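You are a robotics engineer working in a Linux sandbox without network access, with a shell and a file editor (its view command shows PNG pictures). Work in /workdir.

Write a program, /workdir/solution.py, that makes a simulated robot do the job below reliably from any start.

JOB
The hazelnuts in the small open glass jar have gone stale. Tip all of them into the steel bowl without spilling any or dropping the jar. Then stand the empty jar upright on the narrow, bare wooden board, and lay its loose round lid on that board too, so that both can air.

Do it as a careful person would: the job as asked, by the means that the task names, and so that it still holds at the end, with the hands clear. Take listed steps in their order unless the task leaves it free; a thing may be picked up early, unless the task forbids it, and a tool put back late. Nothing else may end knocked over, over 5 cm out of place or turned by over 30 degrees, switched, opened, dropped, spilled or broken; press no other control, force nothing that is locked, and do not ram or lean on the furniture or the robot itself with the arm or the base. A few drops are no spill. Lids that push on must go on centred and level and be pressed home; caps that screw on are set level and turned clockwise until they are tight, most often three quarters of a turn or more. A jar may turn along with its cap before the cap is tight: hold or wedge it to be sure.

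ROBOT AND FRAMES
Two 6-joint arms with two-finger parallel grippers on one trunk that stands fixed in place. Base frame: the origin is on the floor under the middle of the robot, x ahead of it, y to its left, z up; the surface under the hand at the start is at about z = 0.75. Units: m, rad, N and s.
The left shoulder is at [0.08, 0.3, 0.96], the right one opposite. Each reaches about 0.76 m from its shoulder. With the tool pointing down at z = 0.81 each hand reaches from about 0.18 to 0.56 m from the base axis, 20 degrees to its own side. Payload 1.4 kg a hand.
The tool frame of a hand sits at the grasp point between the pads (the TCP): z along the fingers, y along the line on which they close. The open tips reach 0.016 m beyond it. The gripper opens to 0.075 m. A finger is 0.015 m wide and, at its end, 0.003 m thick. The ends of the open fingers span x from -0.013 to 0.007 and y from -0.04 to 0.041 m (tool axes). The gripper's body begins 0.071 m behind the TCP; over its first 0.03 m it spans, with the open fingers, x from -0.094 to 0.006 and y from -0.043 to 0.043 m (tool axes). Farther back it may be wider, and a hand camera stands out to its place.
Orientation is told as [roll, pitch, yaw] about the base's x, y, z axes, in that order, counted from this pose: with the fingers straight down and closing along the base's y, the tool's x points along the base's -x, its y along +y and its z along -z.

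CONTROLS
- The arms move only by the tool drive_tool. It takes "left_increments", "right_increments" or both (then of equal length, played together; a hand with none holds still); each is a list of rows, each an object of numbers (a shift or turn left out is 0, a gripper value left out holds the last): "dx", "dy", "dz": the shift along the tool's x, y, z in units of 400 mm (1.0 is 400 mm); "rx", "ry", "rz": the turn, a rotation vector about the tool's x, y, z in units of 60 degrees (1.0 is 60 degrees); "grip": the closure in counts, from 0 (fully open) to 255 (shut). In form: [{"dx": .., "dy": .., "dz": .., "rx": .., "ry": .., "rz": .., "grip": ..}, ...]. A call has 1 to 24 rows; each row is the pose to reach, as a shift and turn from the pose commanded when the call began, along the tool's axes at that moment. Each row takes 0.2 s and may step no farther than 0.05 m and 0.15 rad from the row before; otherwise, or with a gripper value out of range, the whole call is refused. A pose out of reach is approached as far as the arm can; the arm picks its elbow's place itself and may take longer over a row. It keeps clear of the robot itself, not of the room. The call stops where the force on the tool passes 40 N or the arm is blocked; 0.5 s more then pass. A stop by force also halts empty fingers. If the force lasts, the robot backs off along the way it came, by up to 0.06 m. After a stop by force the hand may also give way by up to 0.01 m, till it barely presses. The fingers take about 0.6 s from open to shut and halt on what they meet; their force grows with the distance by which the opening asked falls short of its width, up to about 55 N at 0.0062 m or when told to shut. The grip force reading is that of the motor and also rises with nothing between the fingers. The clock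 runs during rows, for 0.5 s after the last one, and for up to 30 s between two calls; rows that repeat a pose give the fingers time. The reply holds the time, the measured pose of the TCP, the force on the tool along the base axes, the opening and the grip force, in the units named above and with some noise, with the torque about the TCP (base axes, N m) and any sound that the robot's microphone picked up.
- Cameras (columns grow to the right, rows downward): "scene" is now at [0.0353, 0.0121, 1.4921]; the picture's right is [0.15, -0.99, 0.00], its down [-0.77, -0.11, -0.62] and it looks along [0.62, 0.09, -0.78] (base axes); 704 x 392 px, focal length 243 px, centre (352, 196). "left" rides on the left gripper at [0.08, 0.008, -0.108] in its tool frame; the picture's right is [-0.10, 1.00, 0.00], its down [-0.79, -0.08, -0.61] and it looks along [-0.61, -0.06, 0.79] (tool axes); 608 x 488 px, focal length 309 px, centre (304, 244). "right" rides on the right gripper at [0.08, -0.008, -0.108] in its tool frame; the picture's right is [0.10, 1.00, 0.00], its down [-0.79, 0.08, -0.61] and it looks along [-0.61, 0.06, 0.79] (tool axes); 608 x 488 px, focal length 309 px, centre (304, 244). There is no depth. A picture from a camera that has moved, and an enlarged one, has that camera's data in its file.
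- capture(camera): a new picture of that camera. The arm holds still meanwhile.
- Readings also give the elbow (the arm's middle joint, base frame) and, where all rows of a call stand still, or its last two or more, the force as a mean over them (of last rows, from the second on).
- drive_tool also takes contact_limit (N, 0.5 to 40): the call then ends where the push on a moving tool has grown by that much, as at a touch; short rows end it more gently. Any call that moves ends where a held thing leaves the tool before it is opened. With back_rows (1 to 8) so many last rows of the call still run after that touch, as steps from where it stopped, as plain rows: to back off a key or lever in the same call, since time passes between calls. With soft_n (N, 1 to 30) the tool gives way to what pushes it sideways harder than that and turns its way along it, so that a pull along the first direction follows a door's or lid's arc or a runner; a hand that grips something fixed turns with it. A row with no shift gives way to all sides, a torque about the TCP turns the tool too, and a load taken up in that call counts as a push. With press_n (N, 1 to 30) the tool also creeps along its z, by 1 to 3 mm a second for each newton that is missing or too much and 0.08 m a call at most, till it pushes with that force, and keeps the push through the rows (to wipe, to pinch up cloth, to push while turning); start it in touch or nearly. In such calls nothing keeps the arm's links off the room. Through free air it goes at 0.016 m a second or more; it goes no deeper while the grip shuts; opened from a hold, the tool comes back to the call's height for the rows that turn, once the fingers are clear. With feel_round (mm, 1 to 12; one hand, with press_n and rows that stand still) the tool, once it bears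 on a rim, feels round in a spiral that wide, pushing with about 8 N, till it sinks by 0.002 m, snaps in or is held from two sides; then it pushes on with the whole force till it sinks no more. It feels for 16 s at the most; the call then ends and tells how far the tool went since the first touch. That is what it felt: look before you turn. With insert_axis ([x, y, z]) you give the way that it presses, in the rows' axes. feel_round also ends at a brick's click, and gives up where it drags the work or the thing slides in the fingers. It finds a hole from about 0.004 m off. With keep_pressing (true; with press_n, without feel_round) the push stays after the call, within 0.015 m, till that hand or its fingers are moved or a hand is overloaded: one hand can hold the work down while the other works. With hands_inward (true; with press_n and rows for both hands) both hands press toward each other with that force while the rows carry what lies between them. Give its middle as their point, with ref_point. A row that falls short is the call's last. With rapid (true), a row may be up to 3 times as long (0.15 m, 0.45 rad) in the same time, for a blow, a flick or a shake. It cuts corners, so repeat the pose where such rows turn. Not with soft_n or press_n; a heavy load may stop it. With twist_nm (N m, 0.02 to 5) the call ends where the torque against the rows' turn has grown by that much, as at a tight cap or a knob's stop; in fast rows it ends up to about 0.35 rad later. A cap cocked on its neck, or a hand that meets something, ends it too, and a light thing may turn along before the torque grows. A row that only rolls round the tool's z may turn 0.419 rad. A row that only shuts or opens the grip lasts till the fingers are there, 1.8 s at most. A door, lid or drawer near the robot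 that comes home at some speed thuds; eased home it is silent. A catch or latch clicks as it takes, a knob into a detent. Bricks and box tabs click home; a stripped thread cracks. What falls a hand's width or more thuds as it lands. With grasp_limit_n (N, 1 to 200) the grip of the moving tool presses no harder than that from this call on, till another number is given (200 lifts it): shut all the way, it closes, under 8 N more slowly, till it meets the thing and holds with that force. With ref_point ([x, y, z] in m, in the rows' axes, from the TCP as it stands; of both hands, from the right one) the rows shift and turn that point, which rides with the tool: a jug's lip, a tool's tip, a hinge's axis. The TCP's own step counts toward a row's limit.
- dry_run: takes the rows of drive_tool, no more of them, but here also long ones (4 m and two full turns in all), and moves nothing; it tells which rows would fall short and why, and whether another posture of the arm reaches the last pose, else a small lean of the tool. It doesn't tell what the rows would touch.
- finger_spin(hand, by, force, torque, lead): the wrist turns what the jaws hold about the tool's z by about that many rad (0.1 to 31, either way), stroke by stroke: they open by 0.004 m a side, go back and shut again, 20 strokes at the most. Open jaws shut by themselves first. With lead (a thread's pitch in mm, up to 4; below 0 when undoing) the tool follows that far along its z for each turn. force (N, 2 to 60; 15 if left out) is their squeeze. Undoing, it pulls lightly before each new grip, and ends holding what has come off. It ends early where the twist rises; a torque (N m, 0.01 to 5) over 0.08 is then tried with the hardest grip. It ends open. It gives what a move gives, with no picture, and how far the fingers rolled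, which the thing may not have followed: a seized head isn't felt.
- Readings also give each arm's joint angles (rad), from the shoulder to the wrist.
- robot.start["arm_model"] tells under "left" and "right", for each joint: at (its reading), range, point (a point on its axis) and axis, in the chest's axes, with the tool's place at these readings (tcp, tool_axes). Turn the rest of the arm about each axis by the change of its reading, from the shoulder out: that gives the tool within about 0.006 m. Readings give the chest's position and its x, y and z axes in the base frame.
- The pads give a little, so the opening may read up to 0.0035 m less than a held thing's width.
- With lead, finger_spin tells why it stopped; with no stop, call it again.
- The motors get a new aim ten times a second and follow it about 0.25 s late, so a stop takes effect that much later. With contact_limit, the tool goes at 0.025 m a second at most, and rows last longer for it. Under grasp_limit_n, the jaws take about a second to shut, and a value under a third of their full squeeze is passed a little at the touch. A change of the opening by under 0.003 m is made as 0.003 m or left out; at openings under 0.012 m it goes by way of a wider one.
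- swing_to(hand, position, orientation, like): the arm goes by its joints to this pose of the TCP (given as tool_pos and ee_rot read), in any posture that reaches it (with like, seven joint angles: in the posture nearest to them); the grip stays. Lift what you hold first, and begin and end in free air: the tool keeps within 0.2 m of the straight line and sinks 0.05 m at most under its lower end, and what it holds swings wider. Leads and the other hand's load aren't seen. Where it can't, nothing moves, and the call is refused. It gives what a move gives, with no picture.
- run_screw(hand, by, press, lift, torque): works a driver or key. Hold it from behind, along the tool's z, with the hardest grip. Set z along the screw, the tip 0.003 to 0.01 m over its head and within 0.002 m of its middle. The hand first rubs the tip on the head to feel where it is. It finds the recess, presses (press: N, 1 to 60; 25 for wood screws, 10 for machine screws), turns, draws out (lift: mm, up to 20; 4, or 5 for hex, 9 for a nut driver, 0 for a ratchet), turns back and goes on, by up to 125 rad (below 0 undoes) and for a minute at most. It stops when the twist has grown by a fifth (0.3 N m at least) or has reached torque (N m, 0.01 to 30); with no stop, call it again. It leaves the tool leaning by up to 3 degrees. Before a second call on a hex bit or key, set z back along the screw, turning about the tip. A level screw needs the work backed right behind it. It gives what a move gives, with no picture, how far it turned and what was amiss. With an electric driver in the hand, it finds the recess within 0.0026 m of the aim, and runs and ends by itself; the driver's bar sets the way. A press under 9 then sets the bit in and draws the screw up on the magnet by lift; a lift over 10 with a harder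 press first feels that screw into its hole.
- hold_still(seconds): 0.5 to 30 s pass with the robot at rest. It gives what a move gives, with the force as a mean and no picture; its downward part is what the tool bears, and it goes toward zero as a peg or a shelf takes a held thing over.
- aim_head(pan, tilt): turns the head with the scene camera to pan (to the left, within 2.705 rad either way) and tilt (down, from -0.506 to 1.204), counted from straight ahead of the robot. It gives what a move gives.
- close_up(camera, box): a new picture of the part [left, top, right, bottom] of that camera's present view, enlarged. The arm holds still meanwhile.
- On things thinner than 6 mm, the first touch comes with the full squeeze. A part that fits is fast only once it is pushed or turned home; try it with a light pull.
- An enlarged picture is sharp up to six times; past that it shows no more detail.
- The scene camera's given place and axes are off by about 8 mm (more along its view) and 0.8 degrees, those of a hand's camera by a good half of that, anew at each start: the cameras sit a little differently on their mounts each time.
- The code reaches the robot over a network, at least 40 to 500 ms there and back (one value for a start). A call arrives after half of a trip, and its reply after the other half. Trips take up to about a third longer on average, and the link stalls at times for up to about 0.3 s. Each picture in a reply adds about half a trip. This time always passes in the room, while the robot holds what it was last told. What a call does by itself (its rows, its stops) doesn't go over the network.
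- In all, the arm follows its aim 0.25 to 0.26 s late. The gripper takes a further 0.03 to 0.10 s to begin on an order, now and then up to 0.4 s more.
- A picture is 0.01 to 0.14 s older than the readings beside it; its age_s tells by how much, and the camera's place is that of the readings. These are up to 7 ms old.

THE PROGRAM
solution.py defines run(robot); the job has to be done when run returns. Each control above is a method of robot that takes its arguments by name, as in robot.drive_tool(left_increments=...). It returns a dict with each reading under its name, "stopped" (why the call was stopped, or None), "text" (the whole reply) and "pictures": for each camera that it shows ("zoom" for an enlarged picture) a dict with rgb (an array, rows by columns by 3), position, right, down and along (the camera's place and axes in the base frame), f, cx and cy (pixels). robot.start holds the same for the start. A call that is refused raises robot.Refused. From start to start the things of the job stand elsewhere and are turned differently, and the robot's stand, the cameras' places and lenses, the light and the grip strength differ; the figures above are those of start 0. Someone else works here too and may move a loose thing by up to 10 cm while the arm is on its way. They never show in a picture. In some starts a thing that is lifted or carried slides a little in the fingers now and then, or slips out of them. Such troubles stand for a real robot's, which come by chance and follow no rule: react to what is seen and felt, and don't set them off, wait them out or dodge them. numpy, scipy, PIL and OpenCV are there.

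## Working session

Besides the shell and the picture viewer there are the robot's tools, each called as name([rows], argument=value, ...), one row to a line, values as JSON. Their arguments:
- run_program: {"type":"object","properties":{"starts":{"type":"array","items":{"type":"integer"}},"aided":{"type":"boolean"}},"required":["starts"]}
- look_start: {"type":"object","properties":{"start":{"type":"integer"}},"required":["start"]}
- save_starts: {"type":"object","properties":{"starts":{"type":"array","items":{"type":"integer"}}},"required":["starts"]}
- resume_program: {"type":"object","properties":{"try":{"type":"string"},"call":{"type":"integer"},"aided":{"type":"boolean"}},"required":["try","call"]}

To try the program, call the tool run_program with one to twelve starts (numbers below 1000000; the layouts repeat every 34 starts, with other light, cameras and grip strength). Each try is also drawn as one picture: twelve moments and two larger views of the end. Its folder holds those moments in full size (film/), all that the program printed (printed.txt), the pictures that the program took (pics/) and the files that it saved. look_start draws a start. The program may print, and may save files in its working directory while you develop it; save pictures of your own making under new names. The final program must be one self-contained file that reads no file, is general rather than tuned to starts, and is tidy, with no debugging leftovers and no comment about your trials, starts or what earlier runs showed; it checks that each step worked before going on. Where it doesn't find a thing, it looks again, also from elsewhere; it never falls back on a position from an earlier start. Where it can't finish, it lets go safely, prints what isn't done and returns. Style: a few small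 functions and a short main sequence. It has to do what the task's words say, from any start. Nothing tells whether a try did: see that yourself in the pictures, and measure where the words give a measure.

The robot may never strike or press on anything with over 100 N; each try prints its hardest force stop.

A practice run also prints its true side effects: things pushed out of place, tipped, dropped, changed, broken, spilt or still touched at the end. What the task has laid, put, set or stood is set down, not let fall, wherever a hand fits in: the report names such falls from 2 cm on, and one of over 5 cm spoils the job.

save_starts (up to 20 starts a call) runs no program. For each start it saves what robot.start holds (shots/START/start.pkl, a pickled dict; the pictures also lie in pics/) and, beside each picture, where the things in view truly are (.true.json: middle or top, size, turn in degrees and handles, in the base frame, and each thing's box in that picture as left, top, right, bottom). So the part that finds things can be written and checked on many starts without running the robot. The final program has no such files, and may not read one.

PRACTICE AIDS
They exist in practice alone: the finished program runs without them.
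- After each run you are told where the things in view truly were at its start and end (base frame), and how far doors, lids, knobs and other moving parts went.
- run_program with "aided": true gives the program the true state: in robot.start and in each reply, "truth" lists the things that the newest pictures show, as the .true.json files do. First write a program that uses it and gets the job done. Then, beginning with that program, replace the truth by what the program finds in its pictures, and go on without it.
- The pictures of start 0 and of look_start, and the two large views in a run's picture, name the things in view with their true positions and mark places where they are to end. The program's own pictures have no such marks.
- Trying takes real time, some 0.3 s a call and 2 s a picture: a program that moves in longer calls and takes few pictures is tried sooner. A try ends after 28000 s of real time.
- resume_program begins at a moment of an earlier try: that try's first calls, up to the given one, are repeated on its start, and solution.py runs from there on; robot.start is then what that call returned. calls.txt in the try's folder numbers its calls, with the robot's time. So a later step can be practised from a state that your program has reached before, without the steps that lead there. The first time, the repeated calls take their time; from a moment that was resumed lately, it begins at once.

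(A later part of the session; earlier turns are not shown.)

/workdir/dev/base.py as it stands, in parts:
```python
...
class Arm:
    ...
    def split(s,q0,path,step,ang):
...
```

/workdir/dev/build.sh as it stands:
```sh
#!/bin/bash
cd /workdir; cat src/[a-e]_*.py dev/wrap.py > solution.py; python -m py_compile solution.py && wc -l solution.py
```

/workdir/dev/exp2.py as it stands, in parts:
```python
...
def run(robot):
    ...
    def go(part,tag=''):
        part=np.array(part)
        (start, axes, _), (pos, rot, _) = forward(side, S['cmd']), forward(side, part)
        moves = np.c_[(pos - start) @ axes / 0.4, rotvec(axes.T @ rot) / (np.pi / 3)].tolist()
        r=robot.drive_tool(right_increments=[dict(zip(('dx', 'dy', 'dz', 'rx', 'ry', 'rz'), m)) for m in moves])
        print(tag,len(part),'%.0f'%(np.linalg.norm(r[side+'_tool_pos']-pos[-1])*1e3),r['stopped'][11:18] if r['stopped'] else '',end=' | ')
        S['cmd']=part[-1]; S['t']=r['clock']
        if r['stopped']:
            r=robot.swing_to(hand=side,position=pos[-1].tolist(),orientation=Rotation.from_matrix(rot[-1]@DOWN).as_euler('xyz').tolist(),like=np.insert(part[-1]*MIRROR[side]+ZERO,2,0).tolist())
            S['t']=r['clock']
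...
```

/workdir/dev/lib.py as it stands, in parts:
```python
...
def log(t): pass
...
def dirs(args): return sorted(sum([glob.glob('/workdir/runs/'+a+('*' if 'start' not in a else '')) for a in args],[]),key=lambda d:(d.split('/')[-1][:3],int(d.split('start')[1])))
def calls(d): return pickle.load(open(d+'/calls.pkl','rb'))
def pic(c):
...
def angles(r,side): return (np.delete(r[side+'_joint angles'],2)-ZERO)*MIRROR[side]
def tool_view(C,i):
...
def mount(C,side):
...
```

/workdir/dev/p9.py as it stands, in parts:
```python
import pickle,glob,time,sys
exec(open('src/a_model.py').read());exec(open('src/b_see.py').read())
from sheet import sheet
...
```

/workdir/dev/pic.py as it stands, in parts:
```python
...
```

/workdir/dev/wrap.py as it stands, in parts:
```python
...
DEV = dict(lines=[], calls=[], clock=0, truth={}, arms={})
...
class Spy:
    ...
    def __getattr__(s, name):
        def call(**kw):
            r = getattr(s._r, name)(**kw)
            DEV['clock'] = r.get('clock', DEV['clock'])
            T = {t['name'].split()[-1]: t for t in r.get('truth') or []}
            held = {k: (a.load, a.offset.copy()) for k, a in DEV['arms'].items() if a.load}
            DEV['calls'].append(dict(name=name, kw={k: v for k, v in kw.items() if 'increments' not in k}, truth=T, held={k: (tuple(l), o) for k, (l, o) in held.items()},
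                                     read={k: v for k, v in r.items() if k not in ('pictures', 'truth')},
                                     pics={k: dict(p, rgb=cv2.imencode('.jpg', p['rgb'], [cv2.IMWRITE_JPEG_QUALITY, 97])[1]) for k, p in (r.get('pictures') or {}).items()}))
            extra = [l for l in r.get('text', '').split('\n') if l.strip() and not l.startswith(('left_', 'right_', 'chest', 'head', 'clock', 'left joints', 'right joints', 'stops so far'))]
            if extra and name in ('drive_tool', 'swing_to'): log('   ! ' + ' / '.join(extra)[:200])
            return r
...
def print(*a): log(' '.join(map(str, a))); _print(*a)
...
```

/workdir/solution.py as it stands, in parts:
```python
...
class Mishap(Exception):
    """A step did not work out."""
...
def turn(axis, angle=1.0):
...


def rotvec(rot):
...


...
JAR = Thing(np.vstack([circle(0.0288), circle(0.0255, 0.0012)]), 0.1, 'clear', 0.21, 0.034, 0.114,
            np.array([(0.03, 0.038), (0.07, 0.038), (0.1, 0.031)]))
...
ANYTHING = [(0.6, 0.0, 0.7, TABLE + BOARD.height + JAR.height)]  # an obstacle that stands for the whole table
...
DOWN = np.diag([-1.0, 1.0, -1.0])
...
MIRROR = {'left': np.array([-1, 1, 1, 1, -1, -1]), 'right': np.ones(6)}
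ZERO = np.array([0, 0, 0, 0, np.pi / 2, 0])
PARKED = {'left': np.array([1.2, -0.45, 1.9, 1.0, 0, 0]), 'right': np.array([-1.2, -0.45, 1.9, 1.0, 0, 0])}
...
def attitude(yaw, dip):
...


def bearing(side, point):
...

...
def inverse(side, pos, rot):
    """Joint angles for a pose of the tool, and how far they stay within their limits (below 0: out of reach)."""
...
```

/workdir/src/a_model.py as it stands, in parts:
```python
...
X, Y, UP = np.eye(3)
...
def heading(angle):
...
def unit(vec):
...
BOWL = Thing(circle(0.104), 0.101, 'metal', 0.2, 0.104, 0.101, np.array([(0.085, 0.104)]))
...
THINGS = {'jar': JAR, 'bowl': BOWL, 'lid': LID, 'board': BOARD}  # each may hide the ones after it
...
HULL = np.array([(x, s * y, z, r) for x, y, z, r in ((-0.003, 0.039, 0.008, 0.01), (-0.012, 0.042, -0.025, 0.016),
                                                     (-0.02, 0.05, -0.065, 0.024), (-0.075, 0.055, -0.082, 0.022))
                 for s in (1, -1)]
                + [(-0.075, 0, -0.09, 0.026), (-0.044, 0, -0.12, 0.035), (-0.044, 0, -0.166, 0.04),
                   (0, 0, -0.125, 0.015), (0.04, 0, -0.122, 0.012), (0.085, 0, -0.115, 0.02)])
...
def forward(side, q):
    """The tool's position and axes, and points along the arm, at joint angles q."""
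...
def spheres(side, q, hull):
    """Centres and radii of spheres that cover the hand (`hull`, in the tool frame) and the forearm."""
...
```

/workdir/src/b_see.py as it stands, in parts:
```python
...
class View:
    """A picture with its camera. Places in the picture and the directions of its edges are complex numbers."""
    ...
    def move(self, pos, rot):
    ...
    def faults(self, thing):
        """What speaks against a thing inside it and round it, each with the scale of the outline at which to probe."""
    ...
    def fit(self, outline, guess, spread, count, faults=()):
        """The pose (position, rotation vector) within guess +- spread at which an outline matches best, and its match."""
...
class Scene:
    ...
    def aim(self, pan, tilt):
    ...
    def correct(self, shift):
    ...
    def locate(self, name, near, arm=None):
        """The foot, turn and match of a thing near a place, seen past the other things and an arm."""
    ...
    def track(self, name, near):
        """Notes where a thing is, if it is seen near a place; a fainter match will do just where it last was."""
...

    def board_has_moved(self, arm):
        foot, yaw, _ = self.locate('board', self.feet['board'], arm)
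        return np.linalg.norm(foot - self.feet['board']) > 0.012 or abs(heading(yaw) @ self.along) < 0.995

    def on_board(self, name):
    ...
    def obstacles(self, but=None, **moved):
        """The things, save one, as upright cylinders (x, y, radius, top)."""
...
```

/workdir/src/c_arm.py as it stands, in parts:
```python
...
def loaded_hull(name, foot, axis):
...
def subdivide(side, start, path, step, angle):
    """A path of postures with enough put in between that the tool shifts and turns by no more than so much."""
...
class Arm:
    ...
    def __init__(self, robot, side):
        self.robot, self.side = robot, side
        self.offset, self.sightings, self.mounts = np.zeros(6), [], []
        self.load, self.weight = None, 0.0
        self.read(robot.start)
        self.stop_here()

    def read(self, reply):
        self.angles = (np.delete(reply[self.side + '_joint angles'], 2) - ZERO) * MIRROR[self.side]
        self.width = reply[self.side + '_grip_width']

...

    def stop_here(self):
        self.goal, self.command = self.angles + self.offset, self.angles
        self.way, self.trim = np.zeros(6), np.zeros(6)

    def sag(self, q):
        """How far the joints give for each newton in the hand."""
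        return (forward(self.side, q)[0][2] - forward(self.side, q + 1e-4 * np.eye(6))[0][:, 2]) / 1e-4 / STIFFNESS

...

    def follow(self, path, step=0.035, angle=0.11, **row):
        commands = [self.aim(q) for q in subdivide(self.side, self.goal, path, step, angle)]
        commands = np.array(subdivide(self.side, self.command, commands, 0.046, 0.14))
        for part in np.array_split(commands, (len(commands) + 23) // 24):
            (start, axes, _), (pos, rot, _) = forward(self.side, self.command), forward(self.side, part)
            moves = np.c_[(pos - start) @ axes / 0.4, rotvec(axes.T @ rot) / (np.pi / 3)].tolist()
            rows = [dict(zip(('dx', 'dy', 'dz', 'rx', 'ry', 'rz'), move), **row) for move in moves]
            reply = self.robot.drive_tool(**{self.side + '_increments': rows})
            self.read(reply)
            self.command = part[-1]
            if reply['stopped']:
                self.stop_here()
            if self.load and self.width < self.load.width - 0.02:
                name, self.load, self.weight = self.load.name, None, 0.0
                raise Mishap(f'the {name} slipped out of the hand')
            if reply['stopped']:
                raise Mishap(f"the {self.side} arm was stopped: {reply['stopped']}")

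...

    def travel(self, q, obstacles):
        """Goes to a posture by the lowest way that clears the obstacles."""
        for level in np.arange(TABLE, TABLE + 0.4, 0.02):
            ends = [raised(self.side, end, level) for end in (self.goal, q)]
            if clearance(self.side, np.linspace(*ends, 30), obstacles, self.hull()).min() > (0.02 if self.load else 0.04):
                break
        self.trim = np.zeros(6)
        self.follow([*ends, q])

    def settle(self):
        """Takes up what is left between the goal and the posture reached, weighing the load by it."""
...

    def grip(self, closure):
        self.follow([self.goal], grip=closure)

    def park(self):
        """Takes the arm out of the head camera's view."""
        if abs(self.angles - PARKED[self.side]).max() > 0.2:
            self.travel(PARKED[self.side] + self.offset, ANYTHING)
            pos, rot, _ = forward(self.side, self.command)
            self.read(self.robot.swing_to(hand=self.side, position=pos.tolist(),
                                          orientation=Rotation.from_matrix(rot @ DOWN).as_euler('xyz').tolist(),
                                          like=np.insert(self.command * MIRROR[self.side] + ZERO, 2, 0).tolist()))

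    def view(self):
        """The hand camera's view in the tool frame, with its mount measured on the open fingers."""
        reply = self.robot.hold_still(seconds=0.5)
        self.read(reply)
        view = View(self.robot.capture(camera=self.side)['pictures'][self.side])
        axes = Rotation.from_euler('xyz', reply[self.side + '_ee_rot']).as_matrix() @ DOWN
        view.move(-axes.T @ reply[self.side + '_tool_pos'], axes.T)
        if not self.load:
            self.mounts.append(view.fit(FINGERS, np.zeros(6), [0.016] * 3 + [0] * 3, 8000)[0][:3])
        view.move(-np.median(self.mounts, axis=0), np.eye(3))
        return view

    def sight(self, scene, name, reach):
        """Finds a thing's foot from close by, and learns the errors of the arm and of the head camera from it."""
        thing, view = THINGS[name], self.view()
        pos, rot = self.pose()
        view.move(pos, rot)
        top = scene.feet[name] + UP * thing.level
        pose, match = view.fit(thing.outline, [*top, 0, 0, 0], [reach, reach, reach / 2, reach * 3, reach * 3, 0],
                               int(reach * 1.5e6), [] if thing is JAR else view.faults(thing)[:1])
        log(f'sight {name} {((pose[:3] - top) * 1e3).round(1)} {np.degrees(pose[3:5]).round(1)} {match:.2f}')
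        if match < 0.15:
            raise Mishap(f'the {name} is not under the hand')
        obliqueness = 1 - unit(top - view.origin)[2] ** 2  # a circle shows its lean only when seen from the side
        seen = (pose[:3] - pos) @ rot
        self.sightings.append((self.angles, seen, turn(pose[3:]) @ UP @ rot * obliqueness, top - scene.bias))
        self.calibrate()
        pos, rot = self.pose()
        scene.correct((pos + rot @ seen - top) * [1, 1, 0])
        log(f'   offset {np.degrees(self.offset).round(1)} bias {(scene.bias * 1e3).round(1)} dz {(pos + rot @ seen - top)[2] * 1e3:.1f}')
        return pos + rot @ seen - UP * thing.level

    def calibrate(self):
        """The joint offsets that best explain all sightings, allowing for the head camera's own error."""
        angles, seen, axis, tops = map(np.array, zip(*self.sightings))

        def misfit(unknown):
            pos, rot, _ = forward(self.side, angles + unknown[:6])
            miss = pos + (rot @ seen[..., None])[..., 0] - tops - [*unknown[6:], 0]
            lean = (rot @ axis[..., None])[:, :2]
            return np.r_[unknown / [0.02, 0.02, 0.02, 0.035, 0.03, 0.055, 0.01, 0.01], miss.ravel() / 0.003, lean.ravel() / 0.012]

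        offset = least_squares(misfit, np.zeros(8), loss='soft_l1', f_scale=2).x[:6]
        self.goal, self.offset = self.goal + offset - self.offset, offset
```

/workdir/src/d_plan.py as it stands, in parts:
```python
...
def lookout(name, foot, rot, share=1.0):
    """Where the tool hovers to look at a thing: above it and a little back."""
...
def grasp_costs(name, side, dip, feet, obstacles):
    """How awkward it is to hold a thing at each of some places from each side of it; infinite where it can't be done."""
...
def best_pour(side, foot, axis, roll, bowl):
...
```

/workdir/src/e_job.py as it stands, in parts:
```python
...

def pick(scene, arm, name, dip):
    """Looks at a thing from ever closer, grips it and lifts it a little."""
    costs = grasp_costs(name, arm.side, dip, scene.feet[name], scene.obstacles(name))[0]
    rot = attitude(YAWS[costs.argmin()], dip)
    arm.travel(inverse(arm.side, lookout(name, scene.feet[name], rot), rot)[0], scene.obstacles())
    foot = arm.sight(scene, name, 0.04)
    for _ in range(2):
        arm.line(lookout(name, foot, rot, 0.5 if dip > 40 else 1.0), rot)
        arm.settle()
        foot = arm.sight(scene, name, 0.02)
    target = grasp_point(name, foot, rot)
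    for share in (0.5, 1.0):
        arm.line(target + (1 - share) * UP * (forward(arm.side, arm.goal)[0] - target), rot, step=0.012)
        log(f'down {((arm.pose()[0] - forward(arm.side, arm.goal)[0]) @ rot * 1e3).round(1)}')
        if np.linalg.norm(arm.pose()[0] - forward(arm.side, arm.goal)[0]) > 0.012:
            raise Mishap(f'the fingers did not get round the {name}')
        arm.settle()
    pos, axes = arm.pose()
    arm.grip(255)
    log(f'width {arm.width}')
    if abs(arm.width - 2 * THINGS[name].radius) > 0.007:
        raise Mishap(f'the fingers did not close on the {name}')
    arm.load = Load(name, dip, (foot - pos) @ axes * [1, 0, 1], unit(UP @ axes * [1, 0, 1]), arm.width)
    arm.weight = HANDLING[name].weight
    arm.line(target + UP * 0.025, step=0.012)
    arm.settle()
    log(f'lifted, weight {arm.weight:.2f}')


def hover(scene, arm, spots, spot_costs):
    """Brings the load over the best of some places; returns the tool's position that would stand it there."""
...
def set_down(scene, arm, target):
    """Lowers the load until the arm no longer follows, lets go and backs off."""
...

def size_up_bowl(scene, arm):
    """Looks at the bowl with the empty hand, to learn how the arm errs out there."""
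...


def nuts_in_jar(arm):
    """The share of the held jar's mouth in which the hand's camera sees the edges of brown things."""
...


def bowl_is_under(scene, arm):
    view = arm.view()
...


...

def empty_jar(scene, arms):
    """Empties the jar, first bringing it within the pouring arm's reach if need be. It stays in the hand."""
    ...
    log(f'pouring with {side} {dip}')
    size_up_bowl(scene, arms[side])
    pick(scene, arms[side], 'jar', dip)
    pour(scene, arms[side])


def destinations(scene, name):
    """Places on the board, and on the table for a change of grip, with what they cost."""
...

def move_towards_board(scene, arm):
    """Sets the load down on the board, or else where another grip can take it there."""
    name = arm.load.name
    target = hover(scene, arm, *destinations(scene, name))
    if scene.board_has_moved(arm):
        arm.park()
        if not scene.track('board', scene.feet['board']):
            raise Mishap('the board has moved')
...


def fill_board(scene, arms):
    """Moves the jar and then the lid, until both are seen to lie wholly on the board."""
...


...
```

```bash
cd /workdir && sed -i "s/'%.0f'%(np.linalg.norm(r\[side+'_tool_pos'\]-pos\[-1\])\*1e3),/'%.0f z%.0f'%(np.linalg.norm(r[side+'_tool_pos']-pos[-1])*1e3,r[side+'_tool_pos'][2]*1e3),/" dev/exp2.py && python dev/exp2.py "for k in (0,.5,.5,.5,1,1,1,1,1.5,1.5,2,2,3,3): P=Q+RNG.normal(size=6)*0.001*np.linspace(0,1,23)[:,None]; go([*P,P[-1]+k*FRICTION*[0,1,1,1,0,0]],f'k{k}'); go([*Q[::-2][1:],q0,q0+k*FRICTION*[0,1,1,1,0,0]],'b')"
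```

```text
(no output)
```

resume_program(try="014_start44", call=80, aided=true)

```text
start 44: the program ran to its end; ended at 285 s after 33 calls; force stops 0; side effects: shelf jar tipped; shelf jar is still touched; picture: runs/023_start44/film.png
truly, at the start (base frame, m): hazelnuts jar middle [0.584, -0.015, 0.807], turned -28.0 degrees; mixing bowl middle [0.635, 0.201, 0.801], turned -16.0 degrees; serving board middle [0.602, -0.212, 0.756], turned 134.0 degrees; lid middle [0.429, -0.25, 0.757], turned -180.0 degrees
truly, at the end (base frame, m): hazelnuts jar middle [0.672, 0.131, 0.915], turned -130.0 degrees; mixing bowl middle [0.635, 0.201, 0.801], turned -16.0 degrees; serving board middle [0.602, -0.212, 0.756], turned 134.0 degrees
k0 24 107 z932 row 24  | b 13 68 z956  | k0.5 24 63 z969  | b 13 62 z954  | k0.5 24 97 z936 row 24  | b 13 63 z954  | k0.5 24 66 z965  | b 13 66 z950  | k1 24 55 z971  | b 13 89 z921 row 13  | k1 24 63 z962  | b 13 59 z951  | k1 24 91 z934 row 24  | b 13 98 z912 row 13  | k1 24 59 z966  | b 13 59 z951  | k1.5 24 55 z963  | b 13 58 z944  | k1.5 24 53 z964  | b 13 56 z946  | k2 24 48 z964  | b 13 52 z944  | k2 24 49 z962  | b 13 51 z945  | k3 24 39 z958  | b 13 44 z939  | k3 24 40 z956  | b 13 47 z935  |
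```

```bash
cd /workdir && python dev/exp2.py "
    def swing(q):
        pos,rot,_=forward(side,q)
        r=robot.swing_to(hand=side,position=pos.tolist(),orientation=Rotation.from_matrix(rot@DOWN).as_euler('xyz').tolist(),like=np.insert(q*MIRROR[side]+ZERO,2,0).tolist())
        print('%.1f %.0f z%.0f'%(r['clock']-S['t'],np.linalg.norm(r[side+'_tool_pos']-pos)*1e3,r[side+'_tool_pos'][2]*1e3),r['stopped'] or '',end='| '); S['t']=r['clock']; return r
    for step in (2,2,3,7):
        for q in [*Q[::step],*Q[::-step],q0]: r=swing(q)
        print()
    print(r['text'][-300:])"
```

```text
(no output)
```

resume_program(try="014_start44", call=80, aided=true)

```text
start 44: the program ran to its end; ended at 233 s after 76 calls; force stops 0; side effects: shelf jar tipped; shelf jar is still touched; picture: runs/024_start44/film.png
truly, at the start (base frame, m): hazelnuts jar middle [0.584, -0.015, 0.807], turned -28.0 degrees; mixing bowl middle [0.635, 0.201, 0.801], turned -16.0 degrees; serving board middle [0.602, -0.212, 0.756], turned 134.0 degrees; lid middle [0.429, -0.25, 0.757], turned -180.0 degrees
truly, at the end (base frame, m): hazelnuts jar middle [0.675, 0.134, 0.933], turned -132.0 degrees; mixing bowl middle [0.635, 0.201, 0.801], turned -16.0 degrees; serving board middle [0.602, -0.212, 0.756], turned 134.0 degrees
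1.2 66 z945 | 1.1 67 z942 | 1.2 64 z942 | 1.1 60 z943 | 1.1 49 z949 | 1.1 46 z953 | 1.1 47 z952 | 1.1 59 z959 | 1.3 69 z953 | 1.1 71 z956 | 1.1 77 z958 | 1.2 74 z965 | 1.1 74 z965 | 1.2 65 z970 | 1.1 57 z970 | 1.3 57 z965 | 1.1 50 z968 | 1.1 41 z958 | 1.2 47 z952 | 1.1 53 z946 | 1.1 57 z946 | 1.0 54 z951 | 1.2 58 z950 | 1.1 61 z950 | 1.1 67 z956 | 
1.1 56 z955 | 1.2 50 z958 | 1.1 48 z958 | 1.1 42 z961 | 1.1 36 z962 | 1.3 37 z961 | 1.2 35 z964 | 1.1 51 z967 | 1.1 60 z962 | 1.0 66 z961 | 1.2 74 z961 | 1.2 74 z965 | 1.1 74 z965 | 1.2 68 z967 | 1.1 60 z966 | 1.1 61 z961 | 1.2 51 z966 | 1.2 41 z958 | 1.1 48 z951 | 1.2 53 z946 | 1.1 55 z948 | 1.0 53 z952 | 1.1 59 z949 | 1.3 59 z951 | 1.1 67 z956 | 
1.1 56 z955 | 1.2 50 z957 | 1.2 44 z959 | 1.1 34 z965 | 1.2 38 z961 | 1.2 59 z960 | 1.1 66 z961 | 1.1 73 z964 | 1.2 74 z965 | 1.1 59 z970 | 1.1 55 z967 | 1.1 41 z958 | 1.1 46 z953 | 1.1 54 z944 | 1.2 57 z949 | 1.1 57 z952 | 1.1 69 z954 | 
1.1 58 z952 | 1.2 46 z953 | 1.2 44 z973 | 1.2 69 z968 | 1.1 71 z968 | 1.2 53 z967 | 1.2 44 z955 | 1.1 46 z963 | 1.2 68 z955 | 
04]
right_grip_width: 0.0674
right_gripper_force: 54.5
right_joint angles: [0.635, 1.134, 0.0, 0.951, -0.316, 1.822, 1.578]
right_elbow: [0.2691, -0.146, 1.0721]
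chest position: [0.0001, 0.0001, 0.9601]
chest axes: [[1.0, 0.0, -0.0001], [0.0, 1.0, 0.0], [0.0001, 0.0, 1.0]]
head pan, tilt: [0.0, 1.0]
```

```bash
cd /workdir && python dev/pic.py 4 014_start52:146 014_start38:88 014_start47:39 014_start62:77 014_start44:79 014_start42:80 014_start50:40 014_start43:129
```

```text
(no output)
```

View /workdir/view/a.png

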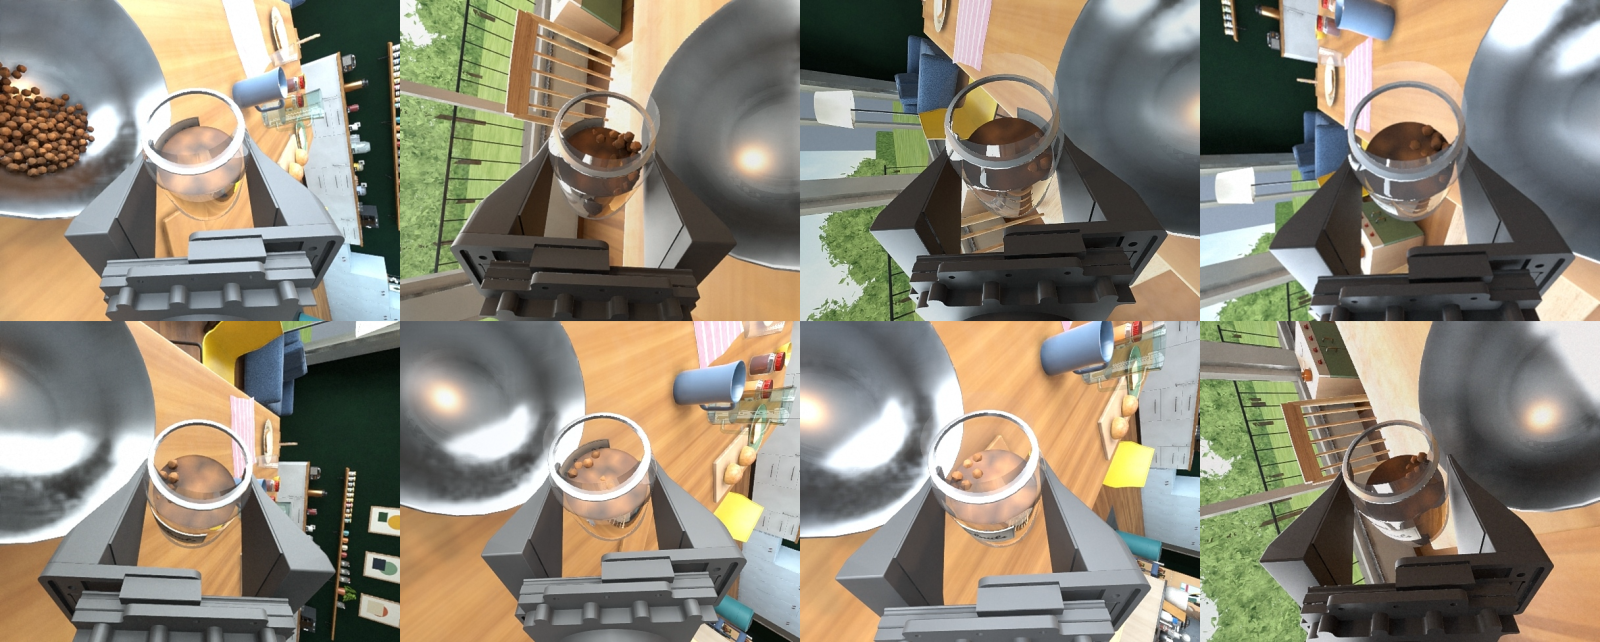

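```bash
cd /workdir && cat > dev/p22.py <<'E'
import sys,re; sys.path.insert(0,'/workdir/dev')
from lib import *
R=np.random.default_rng(1)
for d in dirs(sys.argv[1:]):
    C=calls(d); M={}
    for m in re.finditer(r'\[(\d+) \d+s\] under ([\d.]+)',open(d+'/log.txt').read()):
        i=int(m[1])-1; side=C[i]['kw']['camera']
        if side not in M: M[side]=mount(C,side)
        v=tool_view(C,i); v.move(-M[side],np.eye(3))
        off=C[i]['held'][side][1]; v.move(*forward(side,angles(C[i-1]['read'],side)+off)[:2])
        top=np.array([*[c['truth']['bowl']['centre'] for c in C[:i+1] if 'bowl' in c['truth']][-1][:2],.851])
        f=v.faults(BOWL)[:1]; out=[]; t=time.time()
        for k in range(5):
            s=heading(np.array(R.uniform(0,6.28)))*R.uniform(.05,.1)*(k>0)
            pose,sc=v.fit(BOWL.outline,[*top+s,0,0,0],[.12,.12,.01,0,0,0],12000,f)
            out.append(f'{np.linalg.norm((pose[:3]-top)[:2])*1e3:.0f}/{sc:.2f}')
        print(d[-7:],i+1,m[2],out,'%.1f'%((time.time()-t)/5),flush=True)
E
(python dev/p22.py 014_start{38,39,42,43,44,47} > view/r1.txt & python dev/p22.py 014_start{50,52,55,57,58,62} > view/r2.txt; wait); cat view/r1.txt view/r2.txt; grep -h "sight" runs/01[1-4]*/log.txt | awk '{print $4, $NF}' | sort | awk '{a[$1]=a[$1]" "$2} END{for(k in a) print k, substr(a[k],1,150)}'; grep "track board" runs/014_start38/log.txt
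```

```text
start38 40 0.18 ['7/0.17', '7/0.17', '7/0.17', '10/0.16', '10/0.16'] 0.3
start38 88 0.12 ['7/0.12', '9/0.13', '9/0.13', '7/0.12', '9/0.13'] 0.2
start38 134 0.14 ['5/0.13', '5/0.13', '5/0.13', '5/0.13', '2/0.15'] 0.2
start38 184 0.13 ['4/0.07', '4/0.07', '4/0.07', '8/0.12', '4/0.07'] 0.3
start39 40 0.20 ['12/0.20', '12/0.20', '12/0.20', '12/0.20', '12/0.20'] 0.2
start42 80 0.23 ['9/0.23', '9/0.23', '9/0.23', '9/0.23', '9/0.23'] 0.3
start43 129 0.19 ['31/0.18', '31/0.18', '31/0.18', '31/0.18', '31/0.18'] 0.3
start44 79 0.19 ['12/0.18', '12/0.18', '12/0.18', '12/0.18', '12/0.18'] 0.3
start44 131 0.17 ['15/0.16', '15/0.16', '15/0.16', '15/0.16', '15/0.16'] 0.3
start44 183 0.16 ['8/0.18', '8/0.18', '8/0.18', '8/0.18', '8/0.18'] 0.3
start47 39 0.13 ['22/0.11', '25/0.11', '26/0.11', '26/0.11', '22/0.11'] 0.3
start50 40 0.16 ['7/0.16', '7/0.16', '7/0.16', '7/0.16', '7/0.16'] 0.2
start52 41 0.15 ['7/0.15', '7/0.15', '7/0.15', '7/0.15', '7/0.15'] 0.3
start52 93 0.13 ['8/0.13', '8/0.13', '8/0.13', '8/0.13', '8/0.13'] 0.3
start52 146 0.11 ['8/0.12', '136/0.15', '241/0.14', '8/0.12', '167/0.13'] 0.3
start52 195 0.12 ['4/0.11', '4/0.11', '4/0.11', '4/0.11', '140/0.17'] 0.3
start52 243 0.12 ['9/0.13', '9/0.13', '9/0.13', '9/0.13', '9/0.14'] 0.2
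start55 40 0.18 ['13/0.18', '13/0.18', '13/0.18', '13/0.18', '13/0.18'] 0.3
start57 81 0.21 ['11/0.20', '10/0.20', '10/0.20', '10/0.20', '10/0.20'] 0.3
start58 40 0.21 ['18/0.21', '18/0.21', '18/0.21', '18/0.21', '18/0.21'] 0.3
start62 77 0.15 ['17/0.19', '17/0.19', '17/0.19', '17/0.20', '17/0.19'] 0.3
jar  0.04 0.13 0.21 0.21 0.21 0.22 0.22 0.23 0.23 0.24 0.25 0.25 0.26 0.26 0.26 0.26 0.26 0.26 0.26 0.27 0.27 0.27 0.27 0.27 0.27 0.27 0.27 0.27 0.27 0.27
lid  0.46 0.46 0.51 0.53 0.53 0.54 0.54 0.55 0.55 0.55 0.55 0.55 0.55 0.55 0.55 0.56 0.56 0.56 0.56 0.56 0.56 0.56 0.56 0.56 0.56 0.56 0.56 0.56 0.56 0.56
bowl  0.32 0.42 0.43 0.44 0.44 0.44 0.44 0.44 0.45 0.45 0.45 0.45 0.45 0.46 0.47 0.47 0.47 0.47 0.48 0.48 0.48 0.48 0.48 0.49 0.49 0.49 0.49 0.49 0.50 0.51
[13 12s] track board [ 0.646 -0.242  0.75 ] 0.33
[61 94s] track board [ 0.642 -0.252  0.75 ] 0.32
[107 163s] track board [ 0.644 -0.252  0.75 ] 0.33
[157 250s] track board [ 0.647 -0.25   0.75 ] 0.33
[194 323s] track board [ 0.525 -0.311  0.75 ] 0.17
[198 333s] track board [ 0.648 -0.251  0.75 ] 0.33
[217 361s] track board [ 0.649 -0.251  0.75 ] 0.35
[239 391s] track board [ 0.642 -0.258  0.75 ] 0.25
[258 410s] track board [ 0.642 -0.258  0.75 ] 0.28
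```

```bash
cd /workdir && cat > dev/p23.py <<'E'
import sys,re; sys.path.insert(0,'/workdir/dev')
from lib import *
for d in dirs(sys.argv[1:]):
    C=calls(d); out=[]; last=-99
    v=View(pic([c for c in C if c['name']=='capture' and c['kw']['camera']=='scene'][0]))
    for m in re.finditer(r'\[(\d+) \d+s\] (sight|under) (\w+)',open(d+'/log.txt').read()):
        i=int(m[1])-1; name=m[3] if m[2]=='sight' else 'bowl'
        first=i-last>6 or name!=lname; last=i; lname=name
        if not first: continue
        side=C[i]['kw']['camera']; q=angles(C[i-1]['read'],side)
        hull=HULL
        if C[i]['held']: l=C[i]['held'][side][0]; hull=loaded_hull(l[0],l[2],l[3])
        c,r=spheres(side,q,hull+[0,0,0,.012])
        foot=np.array([*[c_['truth'][name]['centre'] for c_ in C[:i+1] if name in c_['truth']][-1][:2],.75])
        P=THINGS[name].outline+foot+UP*THINGS[name].level
        u=unit(P-v.origin); w=c-v.origin
        dist=np.linalg.norm(np.cross(u[:,None],w[None]),axis=-1)
        out.append(f"{m[2][0]}{name}:{(dist>r).all(1).mean()*100:.0f}")
    print(d[-7:],*out)
E
python dev/p23.py 014 012
```

```text
_start0 sjar:1 sjar:65 sjar:32 slid:0
_start1 sjar:0 sjar:35 slid:46
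_start2 sjar:100 slid:0
_start3 sjar:46 sjar:36 slid:100
_start4 sjar:0 sjar:0 sjar:0 sjar:0 slid:62
_start5 sjar:28 sjar:35 slid:32
_start7 sjar:31 slid:0
_start8 sjar:54 sjar:4 sjar:0 slid:51
_start9 sjar:89 sjar:70 sjar:4 sjar:84 slid:38
start16 sjar:0 sjar:0 slid:68 slid:59
start18 sjar:43 sjar:0 slid:0
start23 sjar:100 sjar:1 sjar:0 slid:78
start38 sbowl:65 sjar:0 ubowl:24 sbowl:68 sjar:0 ubowl:24 sbowl:65 sjar:0 ubowl:27 sbowl:68 sjar:0 ubowl:24 slid:51
start39 sbowl:78 sjar:16 ubowl:14 sjar:0 slid:41
start42 sjar:100 sbowl:89 sjar:0 ubowl:30 sjar:39 slid:46
start43 sbowl:89 sjar:62 sjar:53 sbowl:78 sjar:77 sbowl:76 sjar:82 ubowl:76 sjar:74 slid:0
start44 sjar:84 sbowl:62 sjar:100 ubowl:65 sbowl:62 sjar:100 ubowl:65 sbowl:62 sjar:96 ubowl:65 slid:57
start47 sbowl:76 sjar:74 ubowl:76 sjar:34 slid:46
start50 sbowl:78 sjar:0 ubowl:16 sjar:0 slid:59
start52 sbowl:65 sjar:78 ubowl:68 sbowl:65 sjar:46 ubowl:19 sbowl:62 sjar:43 ubowl:19 sbowl:65 sjar:42 ubowl:19 sbowl:65 sjar:41 ubowl:19
start55 sbowl:92 sjar:0 ubowl:22 sjar:0 slid:68
start57 sjar:96 sbowl:86 sjar:11 ubowl:19 sjar:0 slid:73
start58 sbowl:89 sjar:0 ubowl:16 sjar:23 slid:65
start62 sjar:73 sbowl:76 sjar:81 ubowl:84 sjar:0 slid:62
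```

```bash
cd /workdir && python - <<'E'
import re
p='src/c_arm.py'; s=open(p).read()
a=s.index("        self.read(robot.start)"); b=s.index("    def read(self, reply)")
s=s[:a]+'''        self.way, self.trim = np.zeros(6), np.zeros(6)
        self.read(robot.start)
        self.goal = self.command = self.angles

'''+s[b:]
a=s.index("    def stop_here(self)"); b=s.index("    def sag(self, q)")
s=s[:a]+s[b:]
a=s.index("    def follow(self, path"); b=s.index("    def travel(self, q")
s=s[:a]+'''    def drive(self, commands):
        (start, axes, _), (pos, rot, _) = forward(self.side, self.command), forward(self.side, commands)
        moves = np.c_[(pos - start) @ axes / 0.4, rotvec(axes.T @ rot) / (np.pi / 3)].tolist()
        rows = [dict(zip(('dx', 'dy', 'dz', 'rx', 'ry', 'rz'), move)) for move in moves]
        reply = self.robot.drive_tool(**{self.side + '_increments': rows})
        self.command = commands[-1]
        return reply

    def swing(self, command):
        pos, rot, _ = forward(self.side, command)
        reply = self.robot.swing_to(hand=self.side, position=pos.tolist(),
                                    orientation=Rotation.from_matrix(rot @ DOWN).as_euler('xyz').tolist(),
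                                    like=np.insert(command * MIRROR[self.side] + ZERO, 2, 0).tolist())
        self.command = command
        return reply

    def check(self, reply):
        """Raises a mishap if a move was stopped or has lost the load."""
        self.read(reply)
        trouble = reply['stopped'] and f"the {self.side} arm {reply['stopped']}"
        if self.load and self.width < self.load.width - 0.02:
            trouble, self.load, self.weight = f'the {self.load.name} slipped out of the hand', None, 0.0
        if trouble:
            self.trim, self.command = np.zeros(6), self.angles
            self.read(self.swing(self.aim(self.angles + self.offset)))
            raise Mishap(trouble)

    def follow(self, path, step=0.035, angle=0.11):
        """Goes through some postures; in small swings where it sags so far that a drive would count as blocked."""
        postures = np.array(subdivide(self.side, self.goal, path, step, angle))
        commands = np.array([self.aim(q) for q in postures])
        sag = forward(self.side, commands)[0] - forward(self.side, postures - self.offset)[0]
        commands = np.array(subdivide(self.side, self.command, commands, 0.046, 0.14))
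        if np.linalg.norm(sag, axis=1).max() > 0.035:
            for command in commands:
                self.check(self.swing(command))
        else:
            for part in np.array_split(commands, (len(commands) + 23) // 24):
                self.check(self.drive(part))

    def line(self, pos, rot=None, **pace):
        start, axes, _ = forward(self.side, self.goal)
        share = np.linspace(0, 1, int(np.linalg.norm(pos - start) / 0.025) + 2)[1:]
        twist = np.zeros(3) if rot is None else rotvec(axes.T @ rot)
        path, slack = inverse(self.side, start + (pos - start) * share[:, None], axes @ turn(twist, share))
        if slack.min() < -0.05:
            raise Mishap(f'the {self.side} arm does not reach that far')
        self.follow(path, **pace)

'''+s[b:]
a=s.index("    def grip(self, closure)"); b=s.index("    def view(self)")
s=s[:a]+'''    def grip(self, closure):
        self.check(self.robot.drive_tool(**{self.side + '_increments': [{'grip': closure}]}))

    def park(self):
        """Takes the arm out of the head camera's view, keeping a load about upright."""
        q = PARKED[self.side] + self.offset
        if self.load:
            q[3:] = self.goal[1:4].sum() - q[1:3].sum(), *self.goal[4:]
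        if abs(self.goal - q).max() > 0.2:
            self.travel(q, ANYTHING)
            self.check(self.swing(self.command))

'''+s[b:]
a=s.index("    def sight(self, scene"); b=s.index("    def calibrate(self)")
s=s[:a]+'''    def look_for(self, scene, name, reach, lean=0.0):
        """The view from the hand, and the pose and match of a thing's outline within `reach` of where it should be."""
        thing, view = THINGS[name], self.view()
        view.move(*self.pose())
        guess = [*scene.feet[name] + UP * thing.level, 0, 0, 0]
        spread = [reach, reach, min(reach / 2, 0.02), lean, lean, 0]
        return view, *view.fit(thing.outline, guess, spread, 50000, [] if thing is JAR else view.faults(thing)[:1])

    def sees(self, scene, name):
        """Whether a thing shows best where it should be, rather than anywhere round there."""
        _, pose, match = self.look_for(scene, name, 0.1)
        log(f'sees {name} {((pose[:3] - scene.feet[name] - UP * THINGS[name].level) * 1e3).round(0)} {match:.2f}')
        return np.linalg.norm(pose[:2] - scene.feet[name][:2]) < 0.025

    def sight(self, scene, name, reach):
        """Finds a thing's foot from close by, and learns the errors of the arm and of the head camera from it."""
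        view, pose, match = self.look_for(scene, name, reach, lean=3 * reach)
        (pos, rot), top = self.pose(), scene.feet[name] + UP * THINGS[name].level
        log(f'sight {name} {((pose[:3] - top) * 1e3).round(1)} {np.degrees(pose[3:5]).round(1)} {match:.2f}')
        if match < 0.8 * THINGS[name].faintest:
            raise Mishap(f'the {name} is not under the hand')
        obliqueness = 1 - unit(top - view.origin)[2] ** 2  # a circle shows its lean only when seen from the side
        seen = (pose[:3] - pos) @ rot
        self.sightings.append((self.angles, seen, turn(pose[3:]) @ UP @ rot * obliqueness, top - scene.bias))
        self.calibrate()
        pos, rot = self.pose()
        scene.correct((pos + rot @ seen - top) * [1, 1, 0])
        log(f'   offset {np.degrees(self.offset).round(1)} bias {(scene.bias * 1e3).round(1)} dz {(pos + rot @ seen - top)[2] * 1e3:.1f}')
        return pos + rot @ seen - UP * THINGS[name].level

'''+s[b:]
open(p,'w').write(s)

p='src/b_see.py'; s=open(p).read()
s=s.replace('''    def board_has_moved(self, arm):
        foot, yaw, _ = self.locate('board', self.feet['board'], arm)
        return np.linalg.norm(foot - self.feet['board']) > 0.012 or abs(heading(yaw) @ self.along) < 0.995
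''','''    def sees_board(self, arm):
        """Whether the board, partly behind an arm, still shows best where it was."""
        foot, yaw, _ = self.locate('board', self.feet['board'], arm)
        return np.linalg.norm(foot - self.feet['board']) < 0.012 and abs(heading(yaw) @ self.along) > 0.995
''')
open(p,'w').write(s)

p='src/e_job.py'; s=open(p).read()
a=s.index("def pick(scene"); b=s.index("    foot = arm.sight(scene, name, 0.04)")
s=s[:a]+'''def approach(scene, arm, name, move):
    """Makes a move towards a thing. If the thing then seems shifted, backs off for a clear look and moves anew."""
    plan = move()
    if scene.sees_board(arm) if name == 'board' else arm.sees(scene, name):
        return plan
    arm.park()
    if not scene.track(name, scene.feet[name]):
        raise Mishap(f'the {name} is no longer where it was')
    return move()


def reach_for(scene, arm, name, dip):
    """Brings the open hand above a thing from its best side; returns the tool's axes."""
    costs = grasp_costs(name, arm.side, dip, scene.feet[name], scene.obstacles(name))[0]
    if np.isinf(costs.min()):
        raise Mishap(f'the {arm.side} hand cannot get at the {name}')
    rot = attitude(YAWS[costs.argmin()], dip)
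    arm.travel(inverse(arm.side, lookout(name, scene.feet[name], rot), rot)[0], scene.obstacles())
    return rot


def pick(scene, arm, name, dip):
    """Looks at a thing from ever closer, grips it and lifts it a little."""
    rot = approach(scene, arm, name, lambda: reach_for(scene, arm, name, dip))
'''+s[b:]
a=s.index("def size_up_bowl"); b=s.index("def nuts_in_jar")
s=s[:a]+'''def face_bowl(scene, arm):
    """Turns the empty hand's camera on the bowl, from about where it will pour."""
    rots = attitude(bearing(arm.side, scene.feet['bowl']), np.arange(90, 35, -5))
    q, slack = inverse(arm.side, scene.feet['bowl'] + UP * BOWL.level - rots @ [-0.03, 0, 0.2], rots)
    arm.travel(q[np.minimum(slack, 0.2).argmax()], scene.obstacles())


'''+s[b:]
a=s.index("def bowl_is_under"); b=s.index("def empty_jar")
s=s[:a]+'''def bring_over_bowl(scene, arm):
    """Takes the held jar to where the pouring begins; returns the postures that tilt it from there."""
    cost, path = best_pour(arm.side, arm.load.foot, arm.load.axis, arm.goal[5], scene.feet['bowl'])
    if np.isinf(cost):
        raise Mishap('the bowl is out of reach')
    arm.travel(path[0], scene.obstacles('jar'))
    arm.settle()
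    log(f'pour cost {cost:.1f} knots {len(path)} weight {arm.weight:.2f}')
    return path


def pour(scene, arm):
    """Tilts the held jar slowly over the bowl, rocks it until it is seen to be empty and tilts it back."""
    path = approach(scene, arm, 'bowl', lambda: bring_over_bowl(scene, arm))
    try:
        arm.follow(path[1:4])
        arm.follow(path[4:], step=0.015, angle=0.05)
        for most in (0.008, 0.008, 0.02, 0.04):
            arm.follow([path[-2], path[-1]] * 2)
            if nuts_in_jar(arm) < most:
                return
        raise Mishap('hazelnuts are stuck in the jar')
    finally:
        if arm.load:
            arm.follow(path[abs(path - arm.goal).sum(1).argmin()::-1])


'''+s[b:]
s=s.replace('''    size_up_bowl(scene, arms[side])
    pick(scene, arms[side], 'jar', dip)
    pour(scene, arms[side])
''','''    arm = arms[side]
    approach(scene, arm, 'bowl', lambda: face_bowl(scene, arm))
    arm.sight(scene, 'bowl', 0.04)
    pick(scene, arm, 'jar', dip)
    pour(scene, arm)
''')
a=s.index("def move_towards_board"); b=s.index("def fill_board")
s=s[:a]+'''def move_towards_board(scene, arm):
    """Sets the load down on the board, or else where another grip can take it there."""
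    target = approach(scene, arm, 'board', lambda: hover(scene, arm, *destinations(scene, arm.load.name)))
    set_down(scene, arm, target)


'''+s[b:]
open(p,'w').write(s)

p='dev/wrap.py'; s=open(p).read()
s=s.replace("            held = {k:","""            cmd = None
            if name == 'swing_to': cmd = np.array(kw['position']); side = kw['hand']
            if name == 'drive_tool':
                key = list(kw)[0]; side = key.split('_')[0]; row = kw[key][-1]; p, ax, _ = forward(side, DEV['arms'][side].command)
                cmd = p + ax @ [row.get(k, 0) for k in ('dx', 'dy', 'dz')] * .4
            dev = None if cmd is None else np.array(r[side + '_tool_pos']) - cmd
            held = {k:""").replace("dict(name=name, kw=","dict(name=name, dev=dev, kw=")
open(p,'w').write(s)
E
bash dev/build.sh; grep -n "stop_here\|size_up\|has_moved" solution.py
```

```text
957 solution.py
```

run_program(starts=[38,43,44,52], aided=true)

```text
start 38: the program ran to its end; ended at 262 s after 235 calls; force stops 0; side effects: none; picture: runs/025_start38/film.png
truly, at the start (base frame, m): hazelnuts jar middle [0.472, -0.205, 0.807], turned 83.0 degrees; mixing bowl middle [0.527, 0.19, 0.801], turned -71.0 degrees; serving board middle [0.658, -0.249, 0.756], turned -12.0 degrees; lid middle [0.48, -0.31, 0.757], turned -180.0 degrees
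truly, at the end (base frame, m): hazelnuts jar middle [0.592, -0.234, 0.819], turned 78.0 degrees; mixing bowl middle [0.527, 0.19, 0.801], turned -71.0 degrees; serving board middle [0.658, -0.249, 0.756], turned -12.0 degrees; lid middle [0.715, -0.265, 0.769], turned -162.0 degrees
Done: the hazelnuts are in the bowl, and the jar and its lid are on the board.

start 43: the program ran to its end; ended at 432 s after 345 calls; force stops 0; side effects: none; picture: runs/025_start43/film.png
truly, at the start (base frame, m): hazelnuts jar middle [0.593, -0.008, 0.807], turned 134.0 degrees; mixing bowl middle [0.666, 0.31, 0.801], turned -32.0 degrees; serving board middle [0.552, -0.203, 0.756], turned -7.0 degrees; lid middle [0.397, 0.001, 0.757], turned 135.0 degrees
truly, at the end (base frame, m): hazelnuts jar middle [0.609, -0.203, 0.819], turned 117.0 degrees; mixing bowl middle [0.666, 0.31, 0.801], turned -32.0 degrees; serving board middle [0.552, -0.203, 0.756], turned -7.0 degrees; lid middle [0.493, -0.192, 0.769], turned 105.0 degrees
Trouble: the left hand cannot get at the jar.
Done: the hazelnuts are in the bowl, and the jar and its lid are on the board.

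start 44: the program ran to its end; ended at 369 s after 266 calls; force stops 0; side effects: none; picture: runs/025_start44/film.png
truly, at the start (base frame, m): hazelnuts jar middle [0.584, -0.015, 0.807], turned -28.0 degrees; mixing bowl middle [0.635, 0.201, 0.801], turned -16.0 degrees; serving board middle [0.602, -0.212, 0.756], turned 134.0 degrees; lid middle [0.429, -0.25, 0.757], turned -180.0 degrees
truly, at the end (base frame, m): hazelnuts jar middle [0.64, -0.246, 0.819], turned -52.0 degrees; mixing bowl middle [0.635, 0.201, 0.801], turned -16.0 degrees; serving board middle [0.602, -0.212, 0.756], turned 134.0 degrees; lid middle [0.554, -0.166, 0.769], turned 151.0 degrees
Done: the hazelnuts are in the bowl, and the jar and its lid are on the board.

start 52: the program ran to its end; ended at 332 s after 256 calls; force stops 0; side effects: none; picture: runs/025_start52/film.png
truly, at the start (base frame, m): hazelnuts jar middle [0.409, 0.084, 0.807], turned 166.0 degrees; mixing bowl middle [0.803, 0.074, 0.801], turned 161.0 degrees; serving board middle [0.628, -0.232, 0.756], turned -149.0 degrees; lid middle [0.332, -0.135, 0.757], turned 135.0 degrees
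truly, at the end (base frame, m): hazelnuts jar middle [0.676, -0.207, 0.819], turned 126.0 degrees; mixing bowl middle [0.803, 0.074, 0.801], turned 161.0 degrees; serving board middle [0.628, -0.232, 0.756], turned -149.0 degrees; lid middle [0.578, -0.273, 0.769], turned 105.0 degrees
Done: the hazelnuts are in the bowl, and the jar and its lid are on the board.
```

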